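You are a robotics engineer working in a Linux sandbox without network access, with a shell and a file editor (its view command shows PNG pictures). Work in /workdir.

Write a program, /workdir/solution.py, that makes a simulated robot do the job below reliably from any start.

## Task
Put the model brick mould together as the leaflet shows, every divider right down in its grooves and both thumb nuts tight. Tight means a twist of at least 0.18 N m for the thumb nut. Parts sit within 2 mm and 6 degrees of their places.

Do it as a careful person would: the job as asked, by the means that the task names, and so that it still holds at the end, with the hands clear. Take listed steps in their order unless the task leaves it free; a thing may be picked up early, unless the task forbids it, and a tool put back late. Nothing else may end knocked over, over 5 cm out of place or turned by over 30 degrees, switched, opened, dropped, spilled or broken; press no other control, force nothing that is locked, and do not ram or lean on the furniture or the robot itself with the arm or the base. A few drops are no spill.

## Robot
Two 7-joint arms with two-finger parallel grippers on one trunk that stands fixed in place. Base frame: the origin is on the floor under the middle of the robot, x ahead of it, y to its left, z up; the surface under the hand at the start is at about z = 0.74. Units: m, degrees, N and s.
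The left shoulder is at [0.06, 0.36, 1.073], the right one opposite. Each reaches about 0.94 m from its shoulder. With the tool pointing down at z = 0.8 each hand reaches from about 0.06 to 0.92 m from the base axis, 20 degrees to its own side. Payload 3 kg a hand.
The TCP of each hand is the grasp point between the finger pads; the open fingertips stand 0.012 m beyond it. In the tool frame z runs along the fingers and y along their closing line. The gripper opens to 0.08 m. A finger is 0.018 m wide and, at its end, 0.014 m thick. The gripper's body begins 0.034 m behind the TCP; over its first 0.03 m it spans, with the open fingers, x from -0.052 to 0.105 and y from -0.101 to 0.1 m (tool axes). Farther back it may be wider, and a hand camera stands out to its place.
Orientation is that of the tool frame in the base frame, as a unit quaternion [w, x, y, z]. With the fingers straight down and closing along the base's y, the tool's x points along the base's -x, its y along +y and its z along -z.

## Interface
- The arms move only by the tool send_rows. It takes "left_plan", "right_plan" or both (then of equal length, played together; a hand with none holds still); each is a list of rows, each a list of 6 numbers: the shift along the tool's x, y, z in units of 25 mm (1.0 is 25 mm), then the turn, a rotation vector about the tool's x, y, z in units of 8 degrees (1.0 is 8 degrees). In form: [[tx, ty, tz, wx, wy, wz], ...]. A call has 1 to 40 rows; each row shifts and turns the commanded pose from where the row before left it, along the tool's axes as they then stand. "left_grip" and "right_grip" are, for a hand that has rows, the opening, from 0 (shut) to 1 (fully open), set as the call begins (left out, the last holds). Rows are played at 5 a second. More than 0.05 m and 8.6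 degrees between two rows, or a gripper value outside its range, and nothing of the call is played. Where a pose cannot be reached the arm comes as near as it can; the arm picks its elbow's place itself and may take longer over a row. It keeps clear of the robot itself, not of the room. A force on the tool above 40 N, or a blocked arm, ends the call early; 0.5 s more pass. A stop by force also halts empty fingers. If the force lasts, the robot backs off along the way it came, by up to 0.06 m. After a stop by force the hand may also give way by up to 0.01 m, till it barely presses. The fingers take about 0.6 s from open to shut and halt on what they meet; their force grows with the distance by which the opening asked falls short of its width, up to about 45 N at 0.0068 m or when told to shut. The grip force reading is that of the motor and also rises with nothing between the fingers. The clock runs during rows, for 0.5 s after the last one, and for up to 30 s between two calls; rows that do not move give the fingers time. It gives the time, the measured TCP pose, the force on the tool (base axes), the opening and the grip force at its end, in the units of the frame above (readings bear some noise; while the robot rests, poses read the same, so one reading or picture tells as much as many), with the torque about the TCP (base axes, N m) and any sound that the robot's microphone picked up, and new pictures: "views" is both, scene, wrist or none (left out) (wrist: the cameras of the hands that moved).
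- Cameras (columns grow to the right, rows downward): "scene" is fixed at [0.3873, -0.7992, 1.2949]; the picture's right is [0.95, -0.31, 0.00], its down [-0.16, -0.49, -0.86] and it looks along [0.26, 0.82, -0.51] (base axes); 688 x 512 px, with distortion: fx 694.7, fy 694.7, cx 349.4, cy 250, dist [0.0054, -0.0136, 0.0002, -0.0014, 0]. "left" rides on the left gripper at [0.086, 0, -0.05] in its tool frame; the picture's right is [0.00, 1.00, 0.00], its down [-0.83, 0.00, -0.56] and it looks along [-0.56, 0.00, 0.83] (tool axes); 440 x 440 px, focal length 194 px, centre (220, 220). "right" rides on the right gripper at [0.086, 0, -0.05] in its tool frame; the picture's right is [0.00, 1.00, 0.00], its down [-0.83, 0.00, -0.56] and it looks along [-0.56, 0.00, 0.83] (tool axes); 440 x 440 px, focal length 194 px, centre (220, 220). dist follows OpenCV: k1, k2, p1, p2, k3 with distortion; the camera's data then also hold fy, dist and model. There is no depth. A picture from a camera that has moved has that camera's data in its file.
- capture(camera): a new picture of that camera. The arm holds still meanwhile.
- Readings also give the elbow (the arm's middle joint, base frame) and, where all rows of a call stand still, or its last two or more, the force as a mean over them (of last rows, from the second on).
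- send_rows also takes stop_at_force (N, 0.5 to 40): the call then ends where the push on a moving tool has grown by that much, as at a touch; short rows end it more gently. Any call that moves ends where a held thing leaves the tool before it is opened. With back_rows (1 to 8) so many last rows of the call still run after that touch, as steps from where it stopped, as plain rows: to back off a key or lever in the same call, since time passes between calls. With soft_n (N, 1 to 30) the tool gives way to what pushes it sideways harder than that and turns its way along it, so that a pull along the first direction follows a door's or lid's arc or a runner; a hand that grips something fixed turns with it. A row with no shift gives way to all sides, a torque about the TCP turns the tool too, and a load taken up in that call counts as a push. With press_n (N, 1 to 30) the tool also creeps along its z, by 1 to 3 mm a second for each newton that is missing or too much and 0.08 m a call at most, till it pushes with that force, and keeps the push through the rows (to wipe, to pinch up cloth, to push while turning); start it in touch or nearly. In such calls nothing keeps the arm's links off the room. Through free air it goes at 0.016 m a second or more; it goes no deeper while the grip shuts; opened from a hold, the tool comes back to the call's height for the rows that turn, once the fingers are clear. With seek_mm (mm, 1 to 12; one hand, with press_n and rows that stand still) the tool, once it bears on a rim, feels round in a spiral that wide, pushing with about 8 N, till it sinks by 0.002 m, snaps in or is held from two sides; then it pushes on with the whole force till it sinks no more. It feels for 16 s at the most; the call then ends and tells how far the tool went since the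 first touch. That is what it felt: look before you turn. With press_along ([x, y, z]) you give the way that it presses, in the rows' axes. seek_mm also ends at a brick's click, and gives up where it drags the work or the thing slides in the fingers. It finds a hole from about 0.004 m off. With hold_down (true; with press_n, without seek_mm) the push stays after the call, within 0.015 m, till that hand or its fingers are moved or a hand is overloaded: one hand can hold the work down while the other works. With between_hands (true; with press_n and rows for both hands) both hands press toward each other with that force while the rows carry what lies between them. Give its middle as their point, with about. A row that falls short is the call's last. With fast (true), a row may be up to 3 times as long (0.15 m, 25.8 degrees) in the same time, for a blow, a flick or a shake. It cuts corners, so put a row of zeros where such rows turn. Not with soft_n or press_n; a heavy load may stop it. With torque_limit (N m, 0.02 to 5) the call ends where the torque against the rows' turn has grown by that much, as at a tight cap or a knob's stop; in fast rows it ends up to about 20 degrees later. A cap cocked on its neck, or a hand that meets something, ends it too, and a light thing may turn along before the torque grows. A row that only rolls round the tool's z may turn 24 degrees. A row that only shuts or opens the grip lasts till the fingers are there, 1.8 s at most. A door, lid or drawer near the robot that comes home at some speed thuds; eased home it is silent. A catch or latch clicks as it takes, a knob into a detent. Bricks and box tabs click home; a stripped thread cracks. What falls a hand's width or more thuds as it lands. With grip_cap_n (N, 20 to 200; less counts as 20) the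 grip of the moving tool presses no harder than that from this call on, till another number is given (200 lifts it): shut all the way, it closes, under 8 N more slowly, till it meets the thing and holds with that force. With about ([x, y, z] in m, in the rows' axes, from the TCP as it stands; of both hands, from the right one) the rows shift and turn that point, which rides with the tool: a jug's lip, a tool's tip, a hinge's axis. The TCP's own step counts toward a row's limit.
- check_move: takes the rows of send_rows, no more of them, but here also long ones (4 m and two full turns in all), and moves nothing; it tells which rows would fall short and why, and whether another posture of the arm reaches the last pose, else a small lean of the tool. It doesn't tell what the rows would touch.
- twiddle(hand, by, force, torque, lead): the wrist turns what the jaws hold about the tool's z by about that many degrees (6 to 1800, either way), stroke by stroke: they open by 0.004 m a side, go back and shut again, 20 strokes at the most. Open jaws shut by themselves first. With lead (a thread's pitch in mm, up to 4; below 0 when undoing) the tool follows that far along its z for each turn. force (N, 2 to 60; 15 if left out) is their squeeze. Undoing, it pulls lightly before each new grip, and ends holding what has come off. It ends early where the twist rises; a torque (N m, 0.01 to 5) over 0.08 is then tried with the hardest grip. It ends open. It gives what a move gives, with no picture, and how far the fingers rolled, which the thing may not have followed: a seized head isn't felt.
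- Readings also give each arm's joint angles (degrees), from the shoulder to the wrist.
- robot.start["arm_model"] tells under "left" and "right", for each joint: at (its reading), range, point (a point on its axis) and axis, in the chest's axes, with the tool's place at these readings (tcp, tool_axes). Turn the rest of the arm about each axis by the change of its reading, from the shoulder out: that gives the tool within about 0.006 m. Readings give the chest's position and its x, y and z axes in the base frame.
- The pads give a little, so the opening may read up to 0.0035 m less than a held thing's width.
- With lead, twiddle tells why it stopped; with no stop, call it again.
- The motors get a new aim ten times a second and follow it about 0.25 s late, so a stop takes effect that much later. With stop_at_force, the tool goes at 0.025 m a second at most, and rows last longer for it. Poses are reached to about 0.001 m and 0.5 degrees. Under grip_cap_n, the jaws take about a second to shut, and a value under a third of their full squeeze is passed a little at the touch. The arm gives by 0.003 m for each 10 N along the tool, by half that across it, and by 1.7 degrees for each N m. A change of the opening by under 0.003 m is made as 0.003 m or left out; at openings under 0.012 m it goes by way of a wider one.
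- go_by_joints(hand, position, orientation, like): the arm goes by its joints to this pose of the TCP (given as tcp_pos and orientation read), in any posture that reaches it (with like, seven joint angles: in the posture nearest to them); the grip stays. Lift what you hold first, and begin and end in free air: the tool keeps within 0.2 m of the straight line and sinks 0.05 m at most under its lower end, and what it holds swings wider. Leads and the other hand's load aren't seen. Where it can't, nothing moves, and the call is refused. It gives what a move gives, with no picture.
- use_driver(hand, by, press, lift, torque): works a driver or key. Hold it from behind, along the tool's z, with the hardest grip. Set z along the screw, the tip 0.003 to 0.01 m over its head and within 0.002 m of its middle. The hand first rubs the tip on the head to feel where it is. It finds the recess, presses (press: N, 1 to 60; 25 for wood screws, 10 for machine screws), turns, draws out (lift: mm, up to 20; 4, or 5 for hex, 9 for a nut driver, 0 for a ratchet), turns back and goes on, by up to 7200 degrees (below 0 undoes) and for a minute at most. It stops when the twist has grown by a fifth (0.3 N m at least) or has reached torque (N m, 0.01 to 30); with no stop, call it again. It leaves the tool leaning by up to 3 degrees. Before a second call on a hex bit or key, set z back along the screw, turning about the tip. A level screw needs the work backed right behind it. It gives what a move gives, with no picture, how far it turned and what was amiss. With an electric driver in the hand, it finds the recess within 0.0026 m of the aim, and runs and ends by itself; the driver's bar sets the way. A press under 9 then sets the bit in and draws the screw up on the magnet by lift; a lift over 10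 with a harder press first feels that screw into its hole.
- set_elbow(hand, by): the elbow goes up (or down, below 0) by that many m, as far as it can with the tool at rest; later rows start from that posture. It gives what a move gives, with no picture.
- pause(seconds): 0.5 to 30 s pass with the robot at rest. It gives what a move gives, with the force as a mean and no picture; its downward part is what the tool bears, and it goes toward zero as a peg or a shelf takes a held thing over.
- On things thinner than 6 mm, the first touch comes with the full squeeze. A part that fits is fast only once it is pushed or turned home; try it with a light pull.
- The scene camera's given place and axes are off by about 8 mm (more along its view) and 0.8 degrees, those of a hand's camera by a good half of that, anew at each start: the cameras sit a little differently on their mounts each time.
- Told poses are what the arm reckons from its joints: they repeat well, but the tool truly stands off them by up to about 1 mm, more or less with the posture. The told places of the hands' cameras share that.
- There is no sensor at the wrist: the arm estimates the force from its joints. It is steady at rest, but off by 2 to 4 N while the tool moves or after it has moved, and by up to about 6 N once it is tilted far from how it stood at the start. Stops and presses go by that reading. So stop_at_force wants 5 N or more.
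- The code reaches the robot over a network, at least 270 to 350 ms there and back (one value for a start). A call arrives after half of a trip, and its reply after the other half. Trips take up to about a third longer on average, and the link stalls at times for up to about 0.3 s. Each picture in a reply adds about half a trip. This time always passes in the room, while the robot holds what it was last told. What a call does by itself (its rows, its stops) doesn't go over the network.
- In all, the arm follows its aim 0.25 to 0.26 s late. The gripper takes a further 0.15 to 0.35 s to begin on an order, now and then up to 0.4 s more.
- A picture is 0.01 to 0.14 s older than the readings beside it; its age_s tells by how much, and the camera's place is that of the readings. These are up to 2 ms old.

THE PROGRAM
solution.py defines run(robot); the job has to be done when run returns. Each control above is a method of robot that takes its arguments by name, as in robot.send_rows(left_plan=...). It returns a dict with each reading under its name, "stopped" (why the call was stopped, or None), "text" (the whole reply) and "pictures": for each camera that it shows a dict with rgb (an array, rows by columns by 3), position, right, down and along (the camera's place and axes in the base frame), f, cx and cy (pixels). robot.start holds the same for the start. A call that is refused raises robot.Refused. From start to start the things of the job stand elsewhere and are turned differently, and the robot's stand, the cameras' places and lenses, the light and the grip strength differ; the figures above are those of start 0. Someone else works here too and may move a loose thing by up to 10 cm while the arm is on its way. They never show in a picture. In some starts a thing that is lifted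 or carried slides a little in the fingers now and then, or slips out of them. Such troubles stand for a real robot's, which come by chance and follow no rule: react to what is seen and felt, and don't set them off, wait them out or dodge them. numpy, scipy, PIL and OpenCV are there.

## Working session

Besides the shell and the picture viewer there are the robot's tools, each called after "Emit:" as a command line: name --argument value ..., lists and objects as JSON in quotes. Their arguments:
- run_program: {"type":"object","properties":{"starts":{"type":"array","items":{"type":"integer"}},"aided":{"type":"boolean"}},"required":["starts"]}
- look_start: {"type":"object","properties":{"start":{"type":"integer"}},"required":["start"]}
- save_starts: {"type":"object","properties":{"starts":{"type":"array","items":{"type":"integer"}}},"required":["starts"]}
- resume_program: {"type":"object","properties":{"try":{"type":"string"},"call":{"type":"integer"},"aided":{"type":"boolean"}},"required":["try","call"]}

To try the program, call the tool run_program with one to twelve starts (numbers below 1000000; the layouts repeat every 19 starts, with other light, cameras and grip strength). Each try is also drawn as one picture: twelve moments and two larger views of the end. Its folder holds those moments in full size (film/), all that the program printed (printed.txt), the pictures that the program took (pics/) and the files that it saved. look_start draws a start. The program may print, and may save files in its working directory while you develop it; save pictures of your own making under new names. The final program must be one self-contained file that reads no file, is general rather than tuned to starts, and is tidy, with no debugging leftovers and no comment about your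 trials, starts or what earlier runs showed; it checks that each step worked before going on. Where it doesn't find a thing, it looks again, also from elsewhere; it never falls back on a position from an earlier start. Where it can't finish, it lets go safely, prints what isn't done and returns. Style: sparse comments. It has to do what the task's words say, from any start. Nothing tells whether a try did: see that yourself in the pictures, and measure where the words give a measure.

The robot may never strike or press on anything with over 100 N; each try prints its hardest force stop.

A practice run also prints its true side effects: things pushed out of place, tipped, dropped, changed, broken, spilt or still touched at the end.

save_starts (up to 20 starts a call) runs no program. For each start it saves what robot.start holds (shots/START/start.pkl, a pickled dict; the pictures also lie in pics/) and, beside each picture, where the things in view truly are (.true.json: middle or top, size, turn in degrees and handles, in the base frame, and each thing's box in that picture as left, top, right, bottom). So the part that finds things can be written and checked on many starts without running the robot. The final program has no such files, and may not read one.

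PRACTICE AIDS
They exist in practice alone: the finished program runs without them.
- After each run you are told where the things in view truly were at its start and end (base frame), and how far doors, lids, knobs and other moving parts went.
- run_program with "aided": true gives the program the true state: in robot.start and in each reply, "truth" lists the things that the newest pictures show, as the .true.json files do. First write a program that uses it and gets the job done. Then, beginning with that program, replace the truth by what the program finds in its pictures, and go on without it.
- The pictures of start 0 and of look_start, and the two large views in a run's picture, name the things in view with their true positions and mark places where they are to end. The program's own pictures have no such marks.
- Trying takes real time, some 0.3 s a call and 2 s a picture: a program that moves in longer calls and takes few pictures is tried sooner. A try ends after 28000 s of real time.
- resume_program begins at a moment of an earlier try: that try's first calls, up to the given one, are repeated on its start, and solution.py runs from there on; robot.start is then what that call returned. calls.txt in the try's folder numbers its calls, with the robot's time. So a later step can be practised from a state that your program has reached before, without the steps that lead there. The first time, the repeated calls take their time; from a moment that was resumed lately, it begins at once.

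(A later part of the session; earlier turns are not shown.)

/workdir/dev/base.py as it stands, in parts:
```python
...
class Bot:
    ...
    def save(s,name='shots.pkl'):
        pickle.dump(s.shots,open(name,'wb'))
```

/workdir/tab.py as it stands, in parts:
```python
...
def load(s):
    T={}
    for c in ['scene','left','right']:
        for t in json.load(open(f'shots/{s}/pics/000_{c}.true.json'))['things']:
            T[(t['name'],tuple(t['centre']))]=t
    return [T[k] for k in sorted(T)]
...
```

```bash
cd /workdir; cut -c1-230 runs/004_start4/printed.txt | head -110
```

```text
right go [ 0.65 -0.1   0.9 ] err [-0.3  0.3  0.3] [0.   0.11 0.  ] F [-1.8, 0.9, 2.1] None t 1.9 [17.3, 28.4, 7.1, 105.3, -4.7, 46.7, 26.8]
raw [0, 0, 0, 0, 0, 0] 1 {} [0.6495, -0.1, 0.9] [0.0, 0.0, 1.0, 0.0] [-1.7, 0.8, 1.4] 0.08 0.0 None 3.0
raw [0, 0, 0, 0, 0, 0] 5 {} [0.6495, -0.1, 0.8999] [0.0, 0.0, 1.0, 0.0] [-1.6, 0.9, 1.3] 0.08 0.0 None 5.0
raw [0.012, 0, 0, 0, 0, 0] 1 {} [0.6495, -0.1, 0.8999] [0.0, 0.0, 1.0, 0.0] [-1.7, 0.9, 1.3] 0.08 0.0 None 6.0
raw [0.012, 0, 0, 0, 0, 0] 1 {} [0.6495, -0.1, 0.8999] [0.0, 0.0, 1.0, 0.0] [-1.7, 0.9, 1.4] 0.08 0.1 None 7.0
raw [0.012, 0, 0, 0, 0, 0] 1 {} [0.649, -0.0995, 0.9] [0.0, 0.0, 1.0, 0.0] [-1.3, 0.8, 1.6] 0.08 0.0 None 8.1
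raw [0.012, 0, 0, 0, 0, 0] 1 {} [0.649, -0.0996, 0.8999] [0.0, 0.0, 1.0, 0.0] [-1.3, 0.8, 1.5] 0.08 0.0 None 9.2
raw [0.012, 0, 0, 0, 0, 0] 1 {} [0.649, -0.0996, 0.8999] [0.0, 0.0, 1.0, 0.0] [-1.3, 0.9, 1.5] 0.08 0.0 None 10.2
raw [0.012, 0, 0, 0, 0, 0] 1 {} [0.649, -0.0996, 0.8999] [0.0, 0.0, 1.0, 0.0] [-1.3, 0.9, 1.5] 0.08 0.0 None 11.2
raw [-0.012, 0, 0, 0, 0, 0] 1 {} [0.649, -0.0996, 0.8999] [0.0, 0.0, 1.0, 0.0] [-1.3, 0.8, 1.5] 0.08 0.1 None 12.3
raw [-0.012, 0, 0, 0, 0, 0] 1 {} [0.649, -0.0996, 0.8999] [0.0, 0.0, 1.0, 0.0] [-1.3, 0.8, 1.5] 0.08 0.1 None 13.3
raw [-0.012, 0, 0, 0, 0, 0] 1 {} [0.649, -0.0996, 0.8999] [0.0, 0.0, 1.0, 0.0] [-1.4, 1.0, 1.5] 0.08 0.1 None 14.3
raw [-0.012, 0, 0, 0, 0, 0] 1 {} [0.649, -0.0996, 0.8999] [0.0, 0.0, 1.0, 0.0] [-1.2, 0.9, 1.4] 0.08 0.1 None 15.4
raw [-0.012, 0, 0, 0, 0, 0] 1 {} [0.6497, -0.1001, 0.9001] [0.0, 0.0, 1.0, 0.0] [-1.4, 1.2, 1.6] 0.08 0.1 None 16.4
raw [-0.012, 0, 0, 0, 0, 0] 1 {} [0.6496, -0.1, 0.9002] [0.0, 0.0, 1.0, 0.0] [-1.4, 1.2, 1.6] 0.08 0.1 None 17.4
raw [0, 0.012, 0, 0, 0, 0] 1 {} [0.6503, -0.0992, 0.9002] [0.0, 0.0, 1.0, 0.0] [-1.3, 1.1, 1.4] 0.08 0.0 None 18.4
raw [0, 0.012, 0, 0, 0, 0] 1 {} [0.6503, -0.0992, 0.9002] [0.0, 0.0, 1.0, 0.0] [-1.5, 1.0, 1.4] 0.08 0.0 None 19.5
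raw [0, 0.012, 0, 0, 0, 0] 1 {} [0.6503, -0.0992, 0.9002] [0.0, 0.0, 1.0, 0.0] [-1.4, 1.1, 1.3] 0.08 0.1 None 20.5
raw [0, 0.012, 0, 0, 0, 0] 1 {} [0.6495, -0.0986, 0.9] [0.0, 0.0, 1.0, 0.0] [-0.8, 1.0, 1.3] 0.08 0.0 None 21.5
raw [0, -0.012, 0, 0, 0, 0] 1 {} [0.6496, -0.0987, 0.9] [0.0, 0.0, 1.0, 0.0] [-0.8, 0.9, 1.3] 0.08 0.0 None 22.6
raw [0, -0.012, 0, 0, 0, 0] 1 {} [0.6502, -0.099, 0.9] [0.0, 0.0, 1.0, 0.0] [-1.0, 1.4, 1.4] 0.08 0.1 None 23.6
raw [0, -0.012, 0, 0, 0, 0] 1 {} [0.6502, -0.099, 0.9] [0.0, 0.0, 1.0, 0.0] [-1.0, 1.3, 1.4] 0.08 0.0 None 24.6
raw [0, -0.012, 0, 0, 0, 0] 1 {} [0.6497, -0.1001, 0.8999] [0.0, 0.0, 1.0, 0.0] [-0.5, 1.6, 1.5] 0.08 0.1 None 25.7
raw [0, 0, 0.4, 0, 0, 0] 1 {} [0.6497, -0.0999, 0.8903] [0.0, 0.0, 1.0, 0.0] [-0.4, 1.6, 1.9] 0.08 0.0 None 26.7
raw [0, 0, -0.4, 0, 0, 0] 1 {} [0.6498, -0.1, 0.8999] [0.0, 0.0, 1.0, 0.0] [-0.5, 1.8, -0.4] 0.08 0.0 None 27.8
raw [0, 0, 0, 0, 0, 0.03] 1 {} [0.6498, -0.0999, 0.8999] [0.0, 0.0, 1.0, 0.0] [-0.6, 1.8, -0.4] 0.08 0.1 None 28.9
raw [0, 0, 0, 0, 0, 0.03] 1 {} [0.6498, -0.0999, 0.8999] [0.0, 0.005, 1.0, 0.0] [-0.9, 1.7, -0.3] 0.08 0.0 None 29.9
raw [0, 0, 0, 0, 0, 0.03] 1 {} [0.6498, -0.0999, 0.8999] [0.0, 0.004, 1.0, 0.0] [-0.9, 1.7, -0.4] 0.08 0.0 None 30.9
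time: 30.9
left_tcp_pos: [0.578, 0.3465, 1.0053]
left_orientation: [0.001, -0.001, 1.0, 0.0]
left_ft_force: [-0.1, -0.2, 0.0]
left_torque: [0.01, 0.02, -0.01]
left_finger_gap: 0.08
left_grip_force: 0.0
left_joint angles: [1.9, -0.5, -0.4, 129.6, 0.0, 50.9, 1.6]
left_elbow: [0.139, 0.3583, 1.3899]
right_tcp_pos: [0.6498, -0.0999, 0.8999]
right_orientation: [0.0, 0.004, 1.0, 0.0]
right_ft_force: [-0.9, 1.7, -0.4]
right_torque: [-0.34, 0.01, -0.17]
right_finger_gap: 0.08
right_grip_force: 0.0
right_joint angles: [17.3, 28.4, 7.0, 105.5, -4.6, 46.4, 27.2]
right_elbow: [0.2689, -0.2838, 1.312]
right joints allow a turn about the tool's z of: [120.0, -260.0]
chest position: [-0.0, -0.0001, 1.0729]
chest axes: [[1.0, 0.0, 0.0], [0.0, 1.0, 0.0], [0.0, 0.0, 1.0]]
right go [ 0.55 -0.1   0.85] err [-0.2  0.4  0.5] [-0.08 -0.08 -0.45] F [1.1, 1.6, 2.7] None t 32.4 [15.1, 28.8, 11.2, 111.3, 3.7, 58.3, 23.8]
raw [0, 0, 0, 0, 0, 0] 1 {'right_grip': 1} [0.5503, -0.0995, 0.8505] [-0.174, 0.004, 0.985, 0.0] [1.1, 1.6, 2.5] 0.08 0.1 None 33.4
raw [0, 0, 0, 0, 0, 0] 1 {'right_grip': 0.6} [0.5503, -0.0996, 0.8505] [-0.174, 0.004, 0.985, 0.0] [1.1, 1.5, 2.4] 0.048 0.2 None 35.3
raw [0, 0, 0, 0, 0, 0] 1 {'right_grip': 0.3} [0.5503, -0.0995, 0.8505] [-0.174, 0.004, 0.985, 0.0] [1.0, 1.6, 2.5] 0.0241 0.1 None 37.3
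raw [0, 0, 0, 0, 0, 0] 1 {'right_grip': 0.15} [0.5503, -0.0996, 0.8505] [-0.174, 0.004, 0.985, 0.0] [1.1, 1.5, 2.4] 0.012 0.0 None 39.0
raw [0, 0, 0, 0, 0, 0] 1 {'right_grip': 0.1} [0.5503, -0.0996, 0.8505] [-0.174, 0.004, 0.985, 0.0] [1.1, 1.5, 2.4] 0.0081 0.0 None 41.0
raw [0, 0, 0, 0, 0, 0] 1 {'right_grip': 0.05} [0.5503, -0.0996, 0.8505] [-0.174, 0.004, 0.985, 0.0] [1.1, 1.5, 2.5] 0.004 0.0 None 43.0
raw [0, 0, 0, 0, 0, 0] 1 {'right_grip': 0} [0.5503, -0.0995, 0.8505] [-0.173, 0.004, 0.985, 0.0] [1.1, 1.5, 2.5] 0.0 28.7 None 45.1
raw [0, 0, 0, 0, 0, 0] 1 {'right_grip': 0.1} [0.5503, -0.0995, 0.8505] [-0.174, 0.004, 0.985, 0.0] [1.2, 1.6, 2.6] 0.0081 0.0 None 47.3
raw [0, 0, 0, 0, 0, 0] 1 {'right_grip': 0.12} [0.5503, -0.0995, 0.8505] [-0.174, 0.004, 0.985, 0.0] [1.1, 1.5, 2.5] 0.0081 0.1 None 48.8
raw [0, 0, 0, 0, 0, 0] 1 {'right_grip': 0} [0.5503, -0.0996, 0.8505] [-0.174, 0.004, 0.985, 0.0] [1.1, 1.5, 2.5] 0.0 28.8 None 50.7
raw [0, 0, 0, 0, 0, 0] 1 {'right_grip': 1} [0.5503, -0.0995, 0.8505] [-0.174, 0.004, 0.985, 0.0] [1.1, 1.6, 2.6] 0.0796 0.3 None 53.0
right go [0.7099 0.0704 0.8313] err [-39.5 -40.6   4.3] [-0.06 -1.31 -2.33] F [-0.9, 0.5, 2.5] None t 55.2 [27.3, 77.2, 10.1, 25.9, -0.7, 99.0, 23.8]
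right go [0.679  0.0963 0.8313] err [ -9.3 -66.3   4.8] [  0.8   -1.16 -81.49] F [-0.5, 0.0, 2.0] None t 56.7 [27.4, 77.0, 10.0, 26.2, -0.9, 99.1, 23.1]
right go [0.6817 0.0623 0.8374] err [0.5 0.2 0.1] [0.19 0.17 0.23] F [-1.3, -1.0, 0.8] None t 61.2 [20.7, 55.2, 19.7, 71.3, -18.9, 56.8, -92.3]
right go [0.6723 0.0717 0.8457] err [ 2.4 -3.  -1.4] [ 2.000e-02 -2.600e-01 -4.435e+01] F [-0.5, 0.2, 2.3] None t 66.2 [-4.6, 80.9, 74.9, 68.8, -76.1, 79.4, -208.9]
right go [ 0.679  -0.0008  0.796 ] err [-4.5 69.  48.3] [ 3.8000e-01 -1.3000e-01 -1.7887e+02] F [-0.3, 0.6, 2.1] None t 67.8 [-6.2, 91.1, 88.4, 68.7, -90.7, 88.1, -208.5]
right go [ 0.6  -0.2   0.95] err [  74.9  268.3 -106. ] [   0.25   -0.   -178.87] F [-0.6, 0.8, 2.5] None t 69.4 [-6.2, 91.2, 88.4, 68.6, -90.7, 88.0, -208.6]
left go [0.573 0.279 0.85 ] err [-0.3 -0.3  1.3] [0.09 0.24 0.06] F [-0.5, 1.0, 1.0] None t 72.6 [0.4, 17.0, 8.2, 133.5, -5.0, 29.9, -79.4]
left go [0.573  0.279  0.7885] err [ 0.1 -0.4 -0.5] [-0.08 -0.08  0.06] F [-0.5, 1.2, -0.5] None t 74.7 [1.4, 26.2, 6.6, 132.3, -7.5, 21.7, -77.6]
raw [0, 0, 0, 0, 0, 0] 1 {'left_grip': 0} [0.5729, 0.2787, 0.7879] [0.001, 0.719, 0.695, 0.0] [-0.7, 1.6, -0.7] 0.0032 36.8 None 76.6
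left go [0.573 0.279 0.86 ] err [ 0.   0.7 -0.2] [-0.16  0.    0.06] F [-0.8, 0.4, -2.5] None t 78.8 [-0.7, 15.8, 9.2, 133.8, -4.6, 30.6, -79.8]
left go [0.62 0.1  0.93] err [-16.7  60.7 -24.2] [ -0.12  -0.12 -31.58] F [-0.1, 2.5, -4.4] None t 81.9 [16.1, 18.0, 4.1, 121.0, -1.8, 41.0, -10.2]
time: 81.9
left_tcp_pos: [0.6033, 0.1607, 0.9058]
left_orientation: [0.001, 0.272, 0.962, -0.001]
left_ft_force: [-0.1, 2.5, -4.4]
left_torque: [-0.38, 0.02, -0.02]
left_finger_gap: 0.0032
left_grip_force: 37.2
left_joint angles: [16.1, 18.0, 4.1, 121.0, -1.8, 41.0, -10.2]
left_elbow: [0.2281, 0.3061, 1.3483]
left hand out of reach, approached as far as the arm can: row 9 (row 9: the arm would meet the other arm; short by 0.017 m and 8.0 degrees)
right_tcp_pos: [0.675, 0.0682, 0.8441]
right_orientation: [0.001, 0.7, 0.714, 0.001]
right_ft_force: [-0.7, 0.2, 2.4]
right_torque: [0.03, 0.02, -0.14]
right_finger_gap: 0.0796
right_grip_force: 0.1
right_joint angles: [-6.2, 91.1, 88.4, 68.6, -90.6, 87.9, -208.6]
right_elbow: [0.3829, -0.3123, 1.0641]
left joints allow a turn about the tool's z of: [60.0, 0.0]
chest position: [-0.0, -0.0001, 1.0729]
chest axes: [[1.0, 0.0, 0.0], [0.0, 1.0, 0.0], [0.0, 0.0, 1.0]]
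right go [0.62   0.0645 0.9801] err [  54.9    4.  -136. ] [  -0.21   46.29 -172.77] F [-0.8, 0.3, 2.4] None t 83.3 [-6.2, 91.1, 88.3, 68.6, -90.6, 87.9, -208.6]
right go [0.62   0.0444 0.964 ] err [  54.9   24.1 -119.9] [  -0.52   75.61 -162.14] F [-0.7, 0.3, 2.4] None t 84.8 [-6.2, 91.1, 88.3, 68.6, -90.6, 87.9, -208.6]
[{'name': 'mould plate', 'centre': [0.679, 0.065, 0.768], 'size': [0.24, 0.1, 0.055], 'yaw': -90.0, 'tilt': 0, 'foot_top_z': [0.74, 0.795]}, {'name': 'slotted spine', 'centre': [0.78, 0.331, 0.764], 'size': [0.169, 0.004, 0.029], 
right go [ 0.6  -0.2   0.95] err [  75.   268.5 -105.9] [   0.25   -0.   -178.87] F [-0.7, 0.2, 2.4] None t 86.3 [-6.2, 91.1, 88.3, 68.6, -90.6, 87.9, -208.6]
left go [0.573 0.279 0.85 ] err [-0.7  0.4  1.1] [0.08 0.08 0.22] F [-1.4, -1.3, -1.7] None t 88.9 [-1.3, 17.1, 9.8, 133.6, -5.9, 29.7, -78.6]
left go [0.573  0.279  0.7885] err [ 0.7 -0.2 -0.6] [0.08 0.08 0.22] F [-0.7, 2.1, 0.3] None t 92.2 [0.2, 26.3, 7.7, 132.0, -9.1, 22.2, -76.2]
raw [0, 0, 0, 0, 0, 0] 1 {'left_grip': 0.3} [0.5737, 0.2789, 0.7878] [-0.001, 0.718, 0.696, 0.0] [-0.7, 2.2, 0.3] 0.0243 0.1 None 93.5
left go [0.573 0.279 0.86 ] err [-0.6  0.5  0.1] [-0.   -0.16 -0.27] F [-0.2, 3.1, -1.7] None t 94.7 [-2.3, 15.8, 10.8, 133.9, -5.8, 30.6, -79.1]
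left go [0.78  0.331 0.86 ] err [-0.5 -0.2 -0.3] [ 0.    0.16 -0.27] F [0.1, 0.5, -2.6] None t 96.9 [-2.9, 44.7, 6.6, 83.9, -5.9, 51.9, -86.7]
left go [0.78  0.331 0.776] err [ 0.9 -0.2  1.1] [ 0.08 -0.08  0.22] F [0.6, 0.9, -1.4] None t 99.1 [-2.4, 53.5, 6.0, 81.4, -6.9, 45.4, -85.7]
raw [0, 0, 0, 0, 0, 0] 1 {'left_grip': 0} [0.7807, 0.3309, 0.7769] [-0.001, 0.718, 0.696, 0.001] [0.6, 1.2, -1.6] 0.0036 37.1 None 101.0
left go [0.78  0.331 0.86 ] err [-0.2  0.4 -0.5] [0.   0.   0.22] F [-0.7, 0.4, -2.8] None t 103.3 [-3.2, 44.8, 7.0, 83.9, -6.3, 51.8, -86.0]
left go [0.62 0.1  0.93] err [ 61.   91.9 -25.7] [ -0.12  -0.23 -34.08] F [3.3, 13.3, -0.2] None t 106.3 [15.4, 27.5, -0.3, 105.9, 0.2, 46.3, -19.1]
right go [0.62   0.0645 0.9851] err [  55.4    0.2 -142.2] [ 1.4000e-01  4.7650e+01 -1.7199e+02] F [-3.6, -9.3, 0.9] None t 107.8 [-7.6, 91.4, 88.3, 70.2, -90.7, 86.9, -208.8]
right go [0.62   0.0444 0.969 ] err [  55.4   20.3 -126.1] [  -0.27   76.8  -161.11] F [-3.6, -9.2, 1.0] None t 109.4 [-7.6, 91.4, 88.3, 70.2, -90.7, 86.9, -208.8]
```

View /workdir/runs/004_start4/film.png

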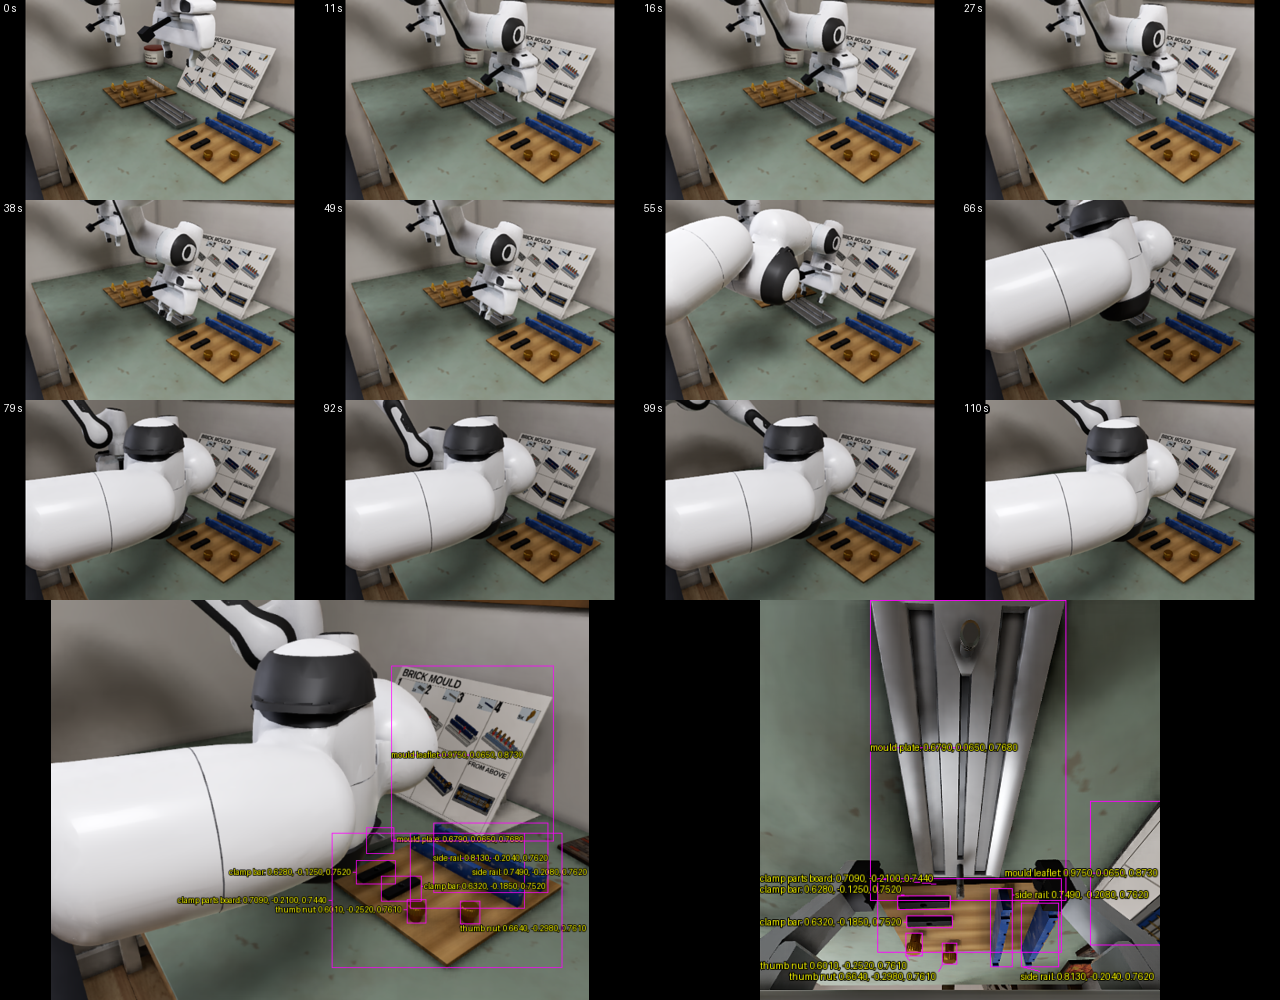

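```bash
cd /workdir; ls runs/004_start4/pics/*.png | tr '\n' ' '; python3 - <<'E'
import pickle,cv2,numpy as np
S=pickle.load(open('runs/004_start4/shots.pkl','rb'))
print([(i,s['hand'],s['tag']) for i,s in enumerate(S)])
im=lambda i:S[i]['pictures'][S[i]['hand']]['rgb']
c=lambda i:cv2.resize(im(i)[170:440,85:355],None,fx=2,fy=2,interpolation=cv2.INTER_CUBIC)
cv2.imwrite('m1.png',np.vstack([np.hstack([c(i) for i in r]) for r in [(1,2,6),(15,17,19),(22,24,26)]])[...,::-1])
E
```

```text
runs/004_start4/pics/000_left.png runs/004_start4/pics/000_right.png runs/004_start4/pics/000_scene.png runs/004_start4/pics/037_right.png runs/004_start4/pics/039_right.png runs/004_start4/pics/041_right.png runs/004_start4/pics/044_right.png runs/004_start4/pics/046_right.png runs/004_start4/pics/049_right.png runs/004_start4/pics/051_right.png runs/004_start4/pics/053_right.png runs/004_start4/pics/056_right.png runs/004_start4/pics/058_right.png runs/004_start4/pics/062_right.png runs/004_start4/pics/064_right.png runs/004_start4/pics/067_right.png runs/004_start4/pics/070_right.png runs/004_start4/pics/072_right.png runs/004_start4/pics/076_left.png runs/004_start4/pics/078_left.png runs/004_start4/pics/080_left.png runs/004_start4/pics/083_left.png runs/004_start4/pics/085_left.png runs/004_start4/pics/087_right.png runs/004_start4/pics/090_right.png runs/004_start4/pics/098_left.png runs/004_start4/pics/101_left.png runs/004_start4/pics/103_left.png runs/004_start4/pics/105_left.png runs/004_start4/pics/108_left.png runs/004_start4/pics/110_right.png runs/004_start4/pics/112_right.png [(0, 'right', 'fing'), (1, 'right', 'fing'), (2, 'right', 'fing'), (3, 'right', 'fing'), (4, 'right', 'fing'), (5, 'right', 'fing'), (6, 'right', 'fing'), (7, 'right', 'fing'), (8, 'right', 'fing'), (9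, 'right', 'fing'), (10, 'right', 'plate'), (11, 'right', 'plate'), (12, 'right', 'plate'), (13, 'right', 'plate'), (14, 'right', 'plate'), (15, 'left', 'above'), (16, 'left', 'at'), (17, 'left', 'held'), (18, 'left', 'lifted'), (19, 'left', 'lifted'), (20, 'right', 'div'), (21, 'right', 'div'), (22, 'left', 'above'), (23, 'left', 'at'), (24, 'left', 'held'), (25, 'left', 'lifted'), (26, 'left', 'lifted'), (27, 'right', 'spine'), (28, 'right', 'spine')]
```

View /workdir/m1.png

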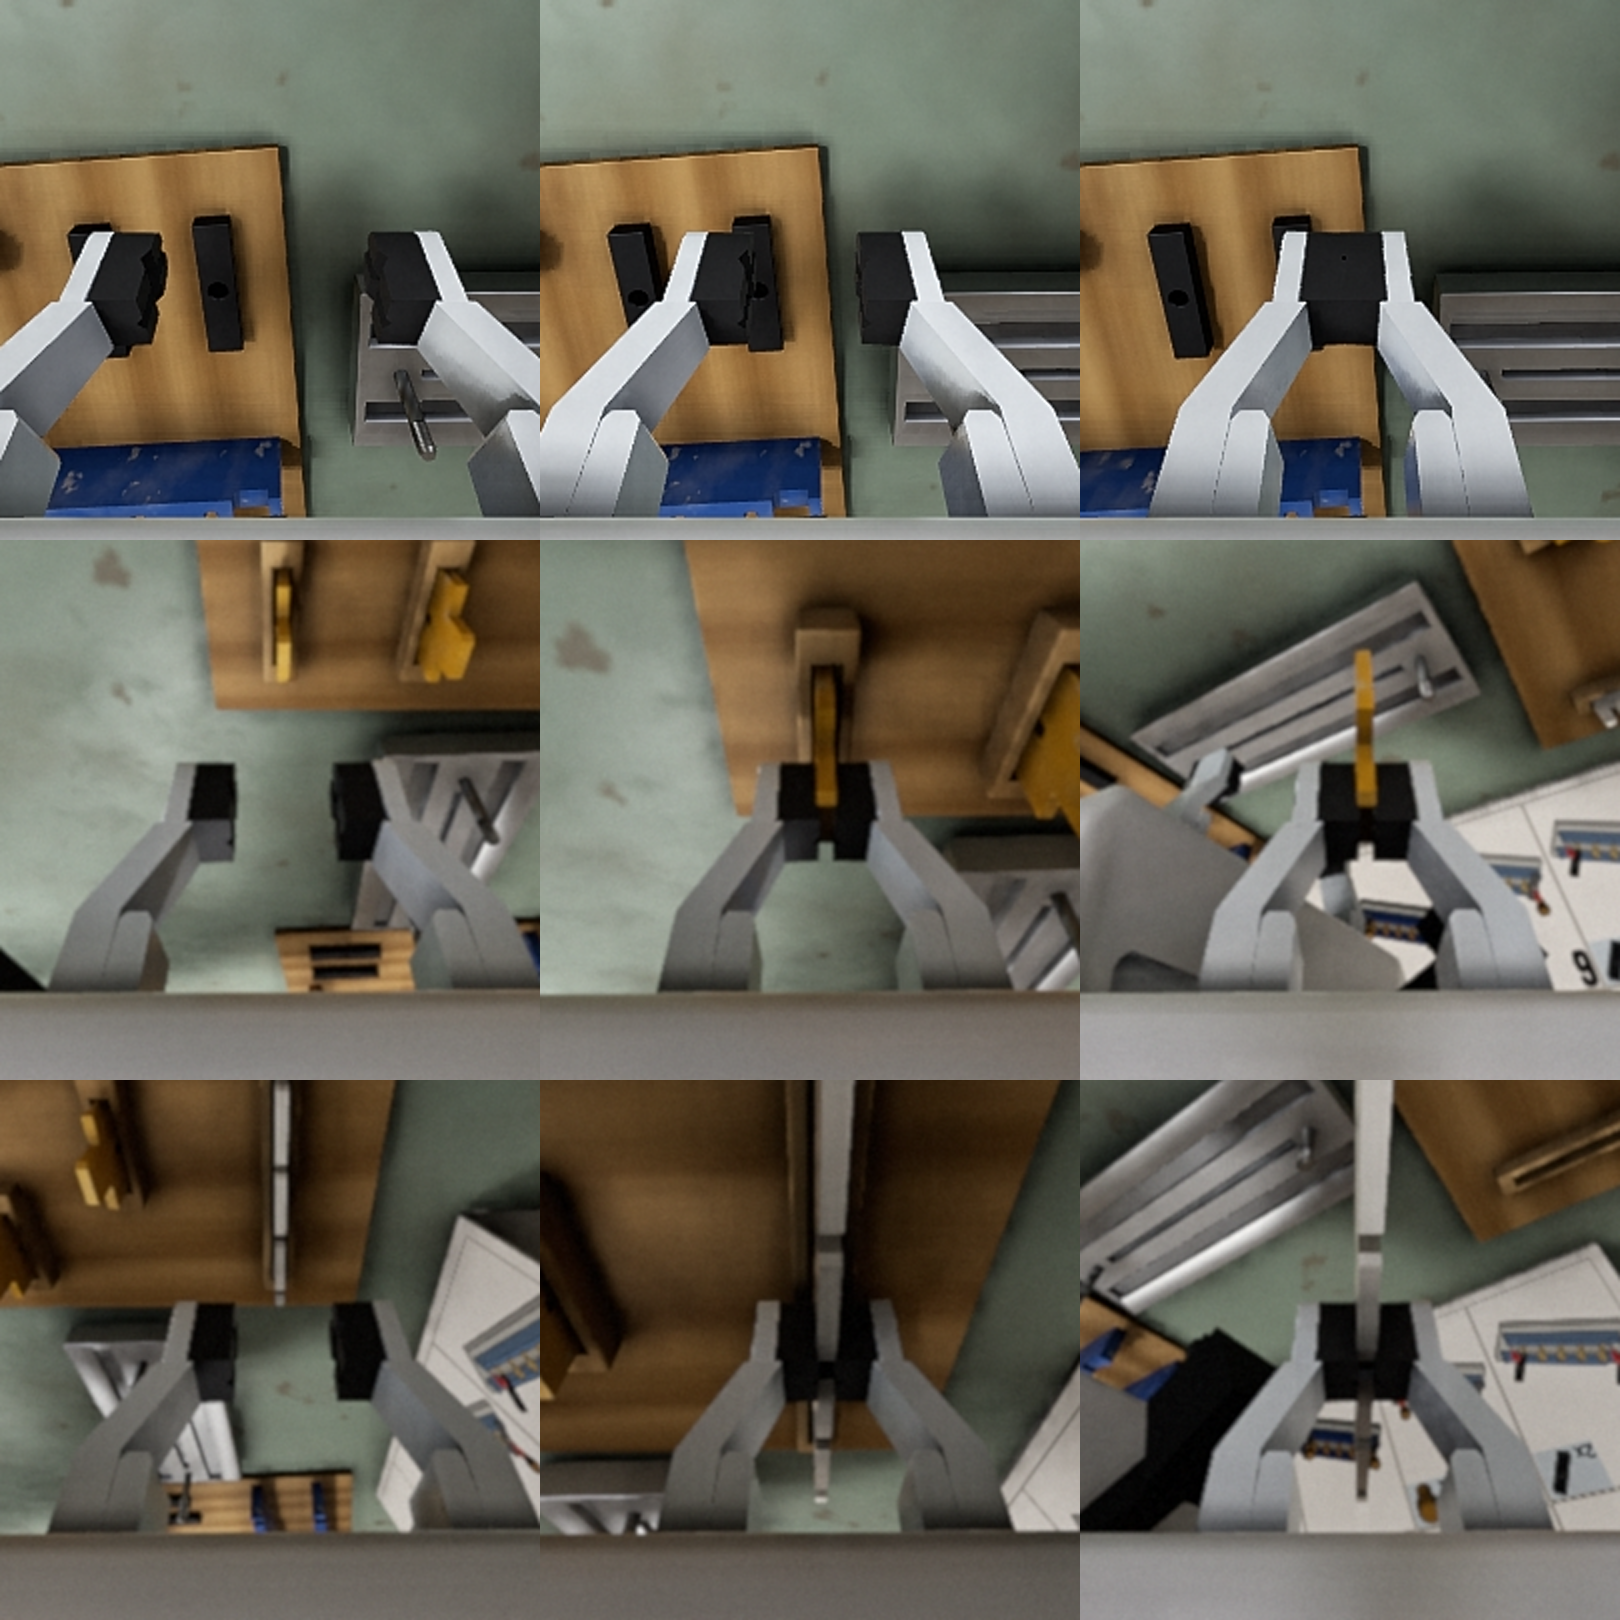

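```bash
cd /workdir; python3 - <<'E'
import pickle,cv2,numpy as np
S=pickle.load(open('runs/004_start4/shots.pkl','rb'))
S3=pickle.load(open('runs/003_start4/shots.pkl','rb'))
im=lambda i,S=S:S[i]['pictures'][S[i]['hand']]['rgb']
z=lambda a:cv2.resize(a,None,fx=5,fy=5,interpolation=cv2.INTER_CUBIC)
cv2.imwrite('m1.png',np.vstack([np.hstack([z(im(14)[0:150,140:300]),z(im(2,S3)[160:310,100:260])]),np.hstack([z(im(6,S3)[140:290,105:265]),z(im(12)[110:260,100:260])])])[...,::-1])
E
```

```text
(no output)
```

View /workdir/m1.png

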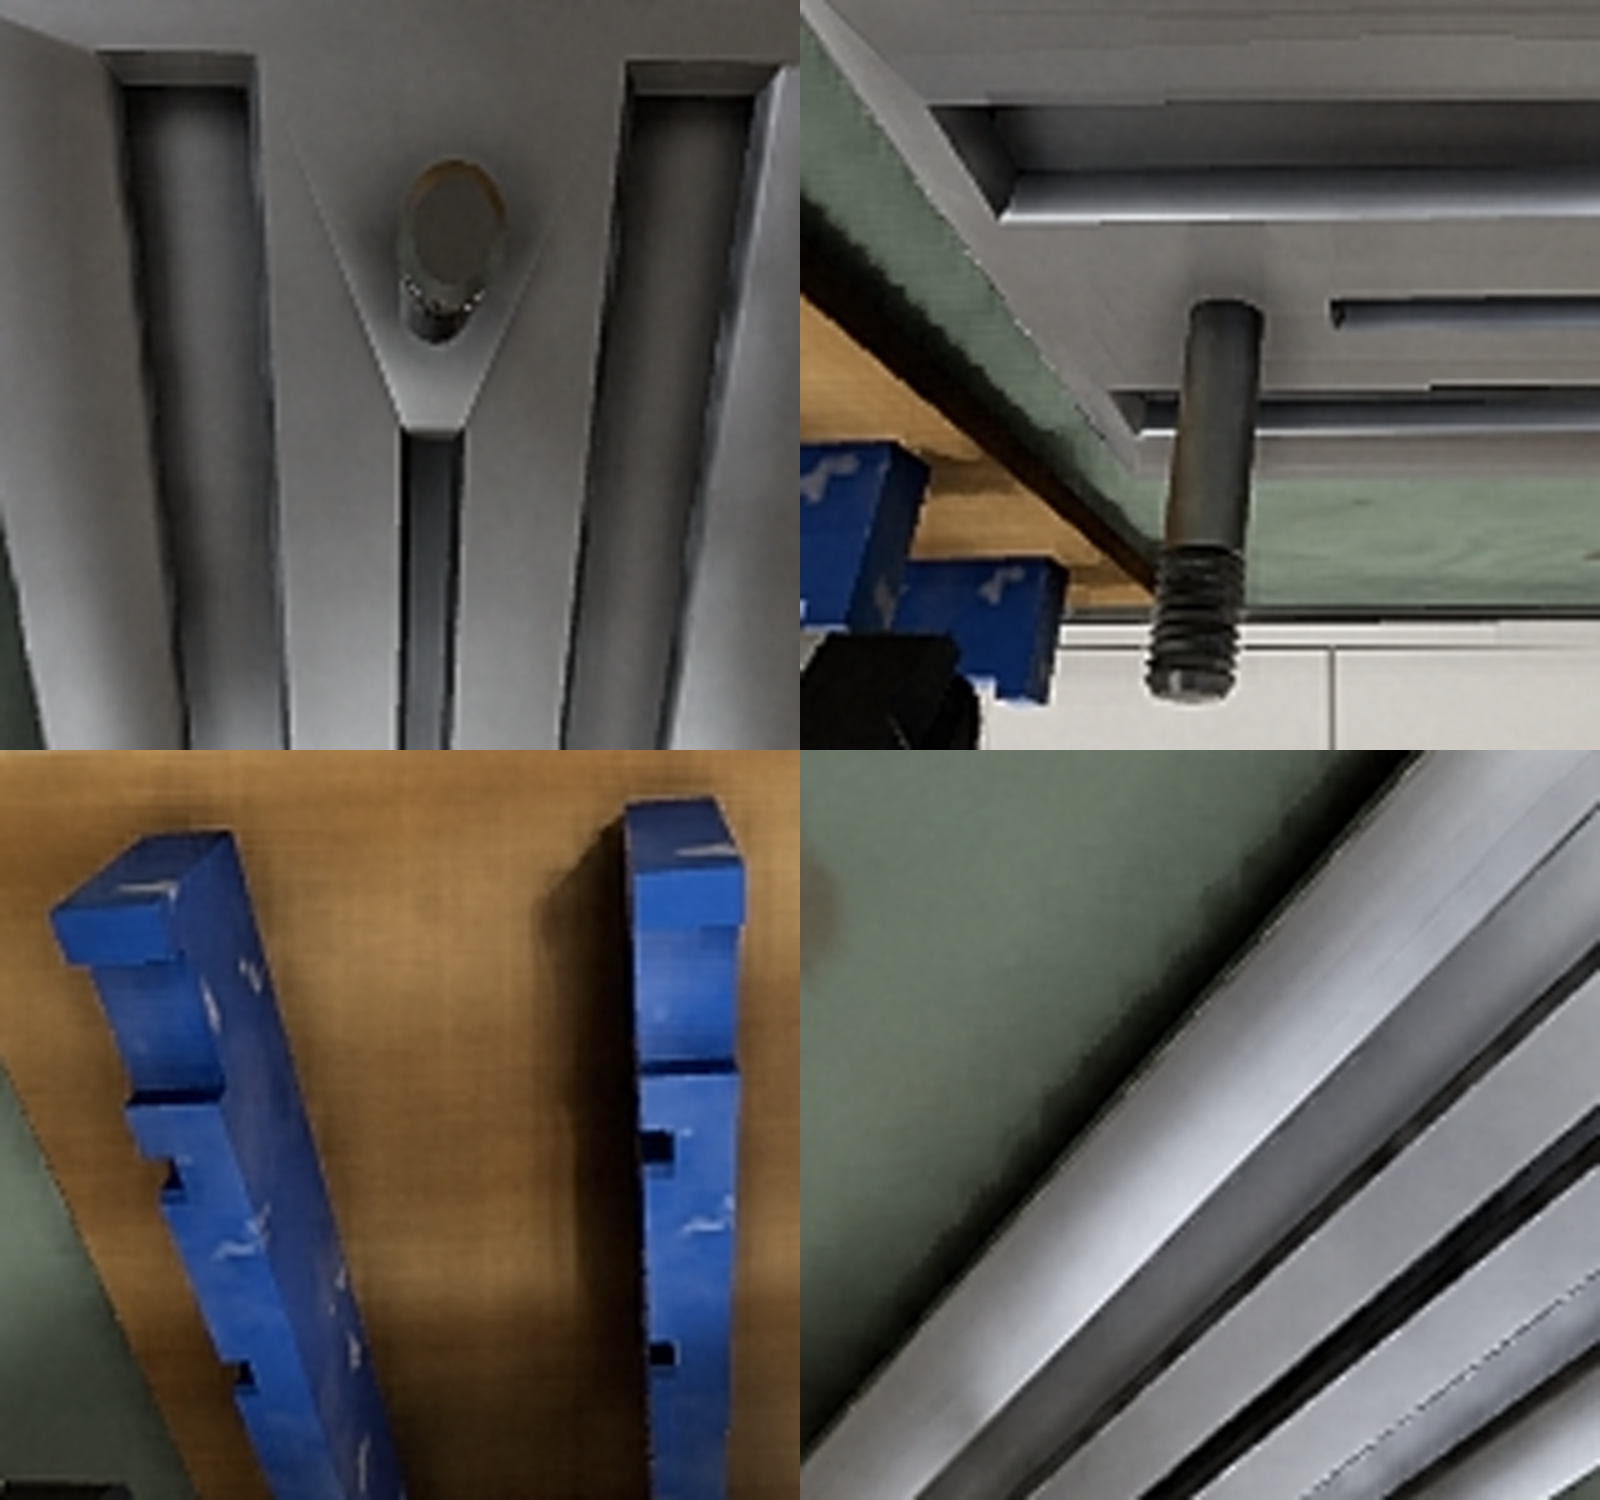

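```bash
cd /workdir; python3 - <<'E'
import pickle,numpy as np
from scipy.spatial.transform import Rotation as Rot
np.set_printoptions(precision=2,suppress=True)
for s in range(8):
    d=pickle.load(open(f'shots/{s}/start.pkl','rb'))
    for h in ['left','right']:
        q=d[h+'_orientation'];R=Rot.from_quat(q[1:]+q[:1]).as_matrix();p=d['pictures'][h]
        C=np.array([p['right'],p['down'],p['along']]).T
        print(s,h,R.T@(p['position']-d[h+'_tcp_pos'])*1000,Rot.from_matrix(R.T@C).as_euler('zxy',degrees=True),p['f'],p['cx'],p['cy'],list(p.keys())[7:])
E
python3 - <<'E'
from PIL import Image
W=Image.new('RGB',(330*6,330*4))
for i,s in enumerate(range(5,17)):
    for j,h in enumerate(['right','left']):
        W.paste(Image.open(f'/workdir/shots/{s}/pics/000_{h}.png').resize((330,330),Image.LANCZOS),(330*(2*(i%3)+j),330*(i//3)))
W.save('/workdir/m1.png')
E
```

```text
0 left [ 87.2    0.27 -50.2 ] [ 90.05   0.03 -34.16] 193.5 220.0 220.0 ['age_s', 'rgb']
0 right [ 86.   -0.8 -51. ] [ 89.96  -0.03 -34.17] 193.5 220.0 220.0 ['age_s', 'rgb']
1 left [ 85.3   0.3 -50.1] [ 90.03   0.01 -34.3 ] 193.5 220.0 220.0 ['age_s', 'rgb']
1 right [ 86.4    0.97 -50.8 ] [ 90.1    0.07 -34.27] 193.5 220.0 220.0 ['age_s', 'rgb']
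2 left [ 86.9   -0.83 -50.07] [ 90.     0.1  -34.18] 193.5 220.0 220.0 ['age_s', 'rgb']
2 right [ 85.3  -0.7 -51.2] [ 89.94   0.07 -34.22] 193.5 220.0 220.0 ['age_s', 'rgb']
3 left [ 84.7    0.17 -49.67] [ 90.1   -0.03 -34.21] 193.5 220.0 220.0 ['age_s', 'rgb']
3 right [ 86.2    0.83 -51.03] [ 89.96  -0.02 -34.24] 193.5 220.0 220.0 ['age_s', 'rgb']
4 left [ 86.4   -1.13 -50.17] [ 89.98   0.06 -34.19] 193.5 220.0 220.0 ['age_s', 'rgb']
4 right [ 85.5  -0.1 -51. ] [ 90.02   0.02 -34.26] 193.5 220.0 220.0 ['age_s', 'rgb']
5 left [ 85.8   -0.8  -50.03] [ 90.04  -0.06 -34.23] 193.5 220.0 220.0 ['age_s', 'rgb']
5 right [ 85.3   0.4 -51.2] [ 89.98  -0.05 -34.17] 193.5 220.0 220.0 ['age_s', 'rgb']
6 left [ 87.   -0.8 -49.9] [ 89.93  -0.05 -34.18] 193.5 220.0 220.0 ['age_s', 'rgb']
6 right [ 85.2   -0.57 -50.97] [ 89.93   0.   -34.15] 193.5 220.0 220.0 ['age_s', 'rgb']
7 left [ 87.1   -0.63 -50.  ] [ 90.01   0.02 -34.24] 193.5 220.0 220.0 ['age_s', 'rgb']
7 right [ 85.5  -1.2 -51.2] [ 89.91  -0.   -34.25] 193.5 220.0 220.0 ['age_s', 'rgb']
```

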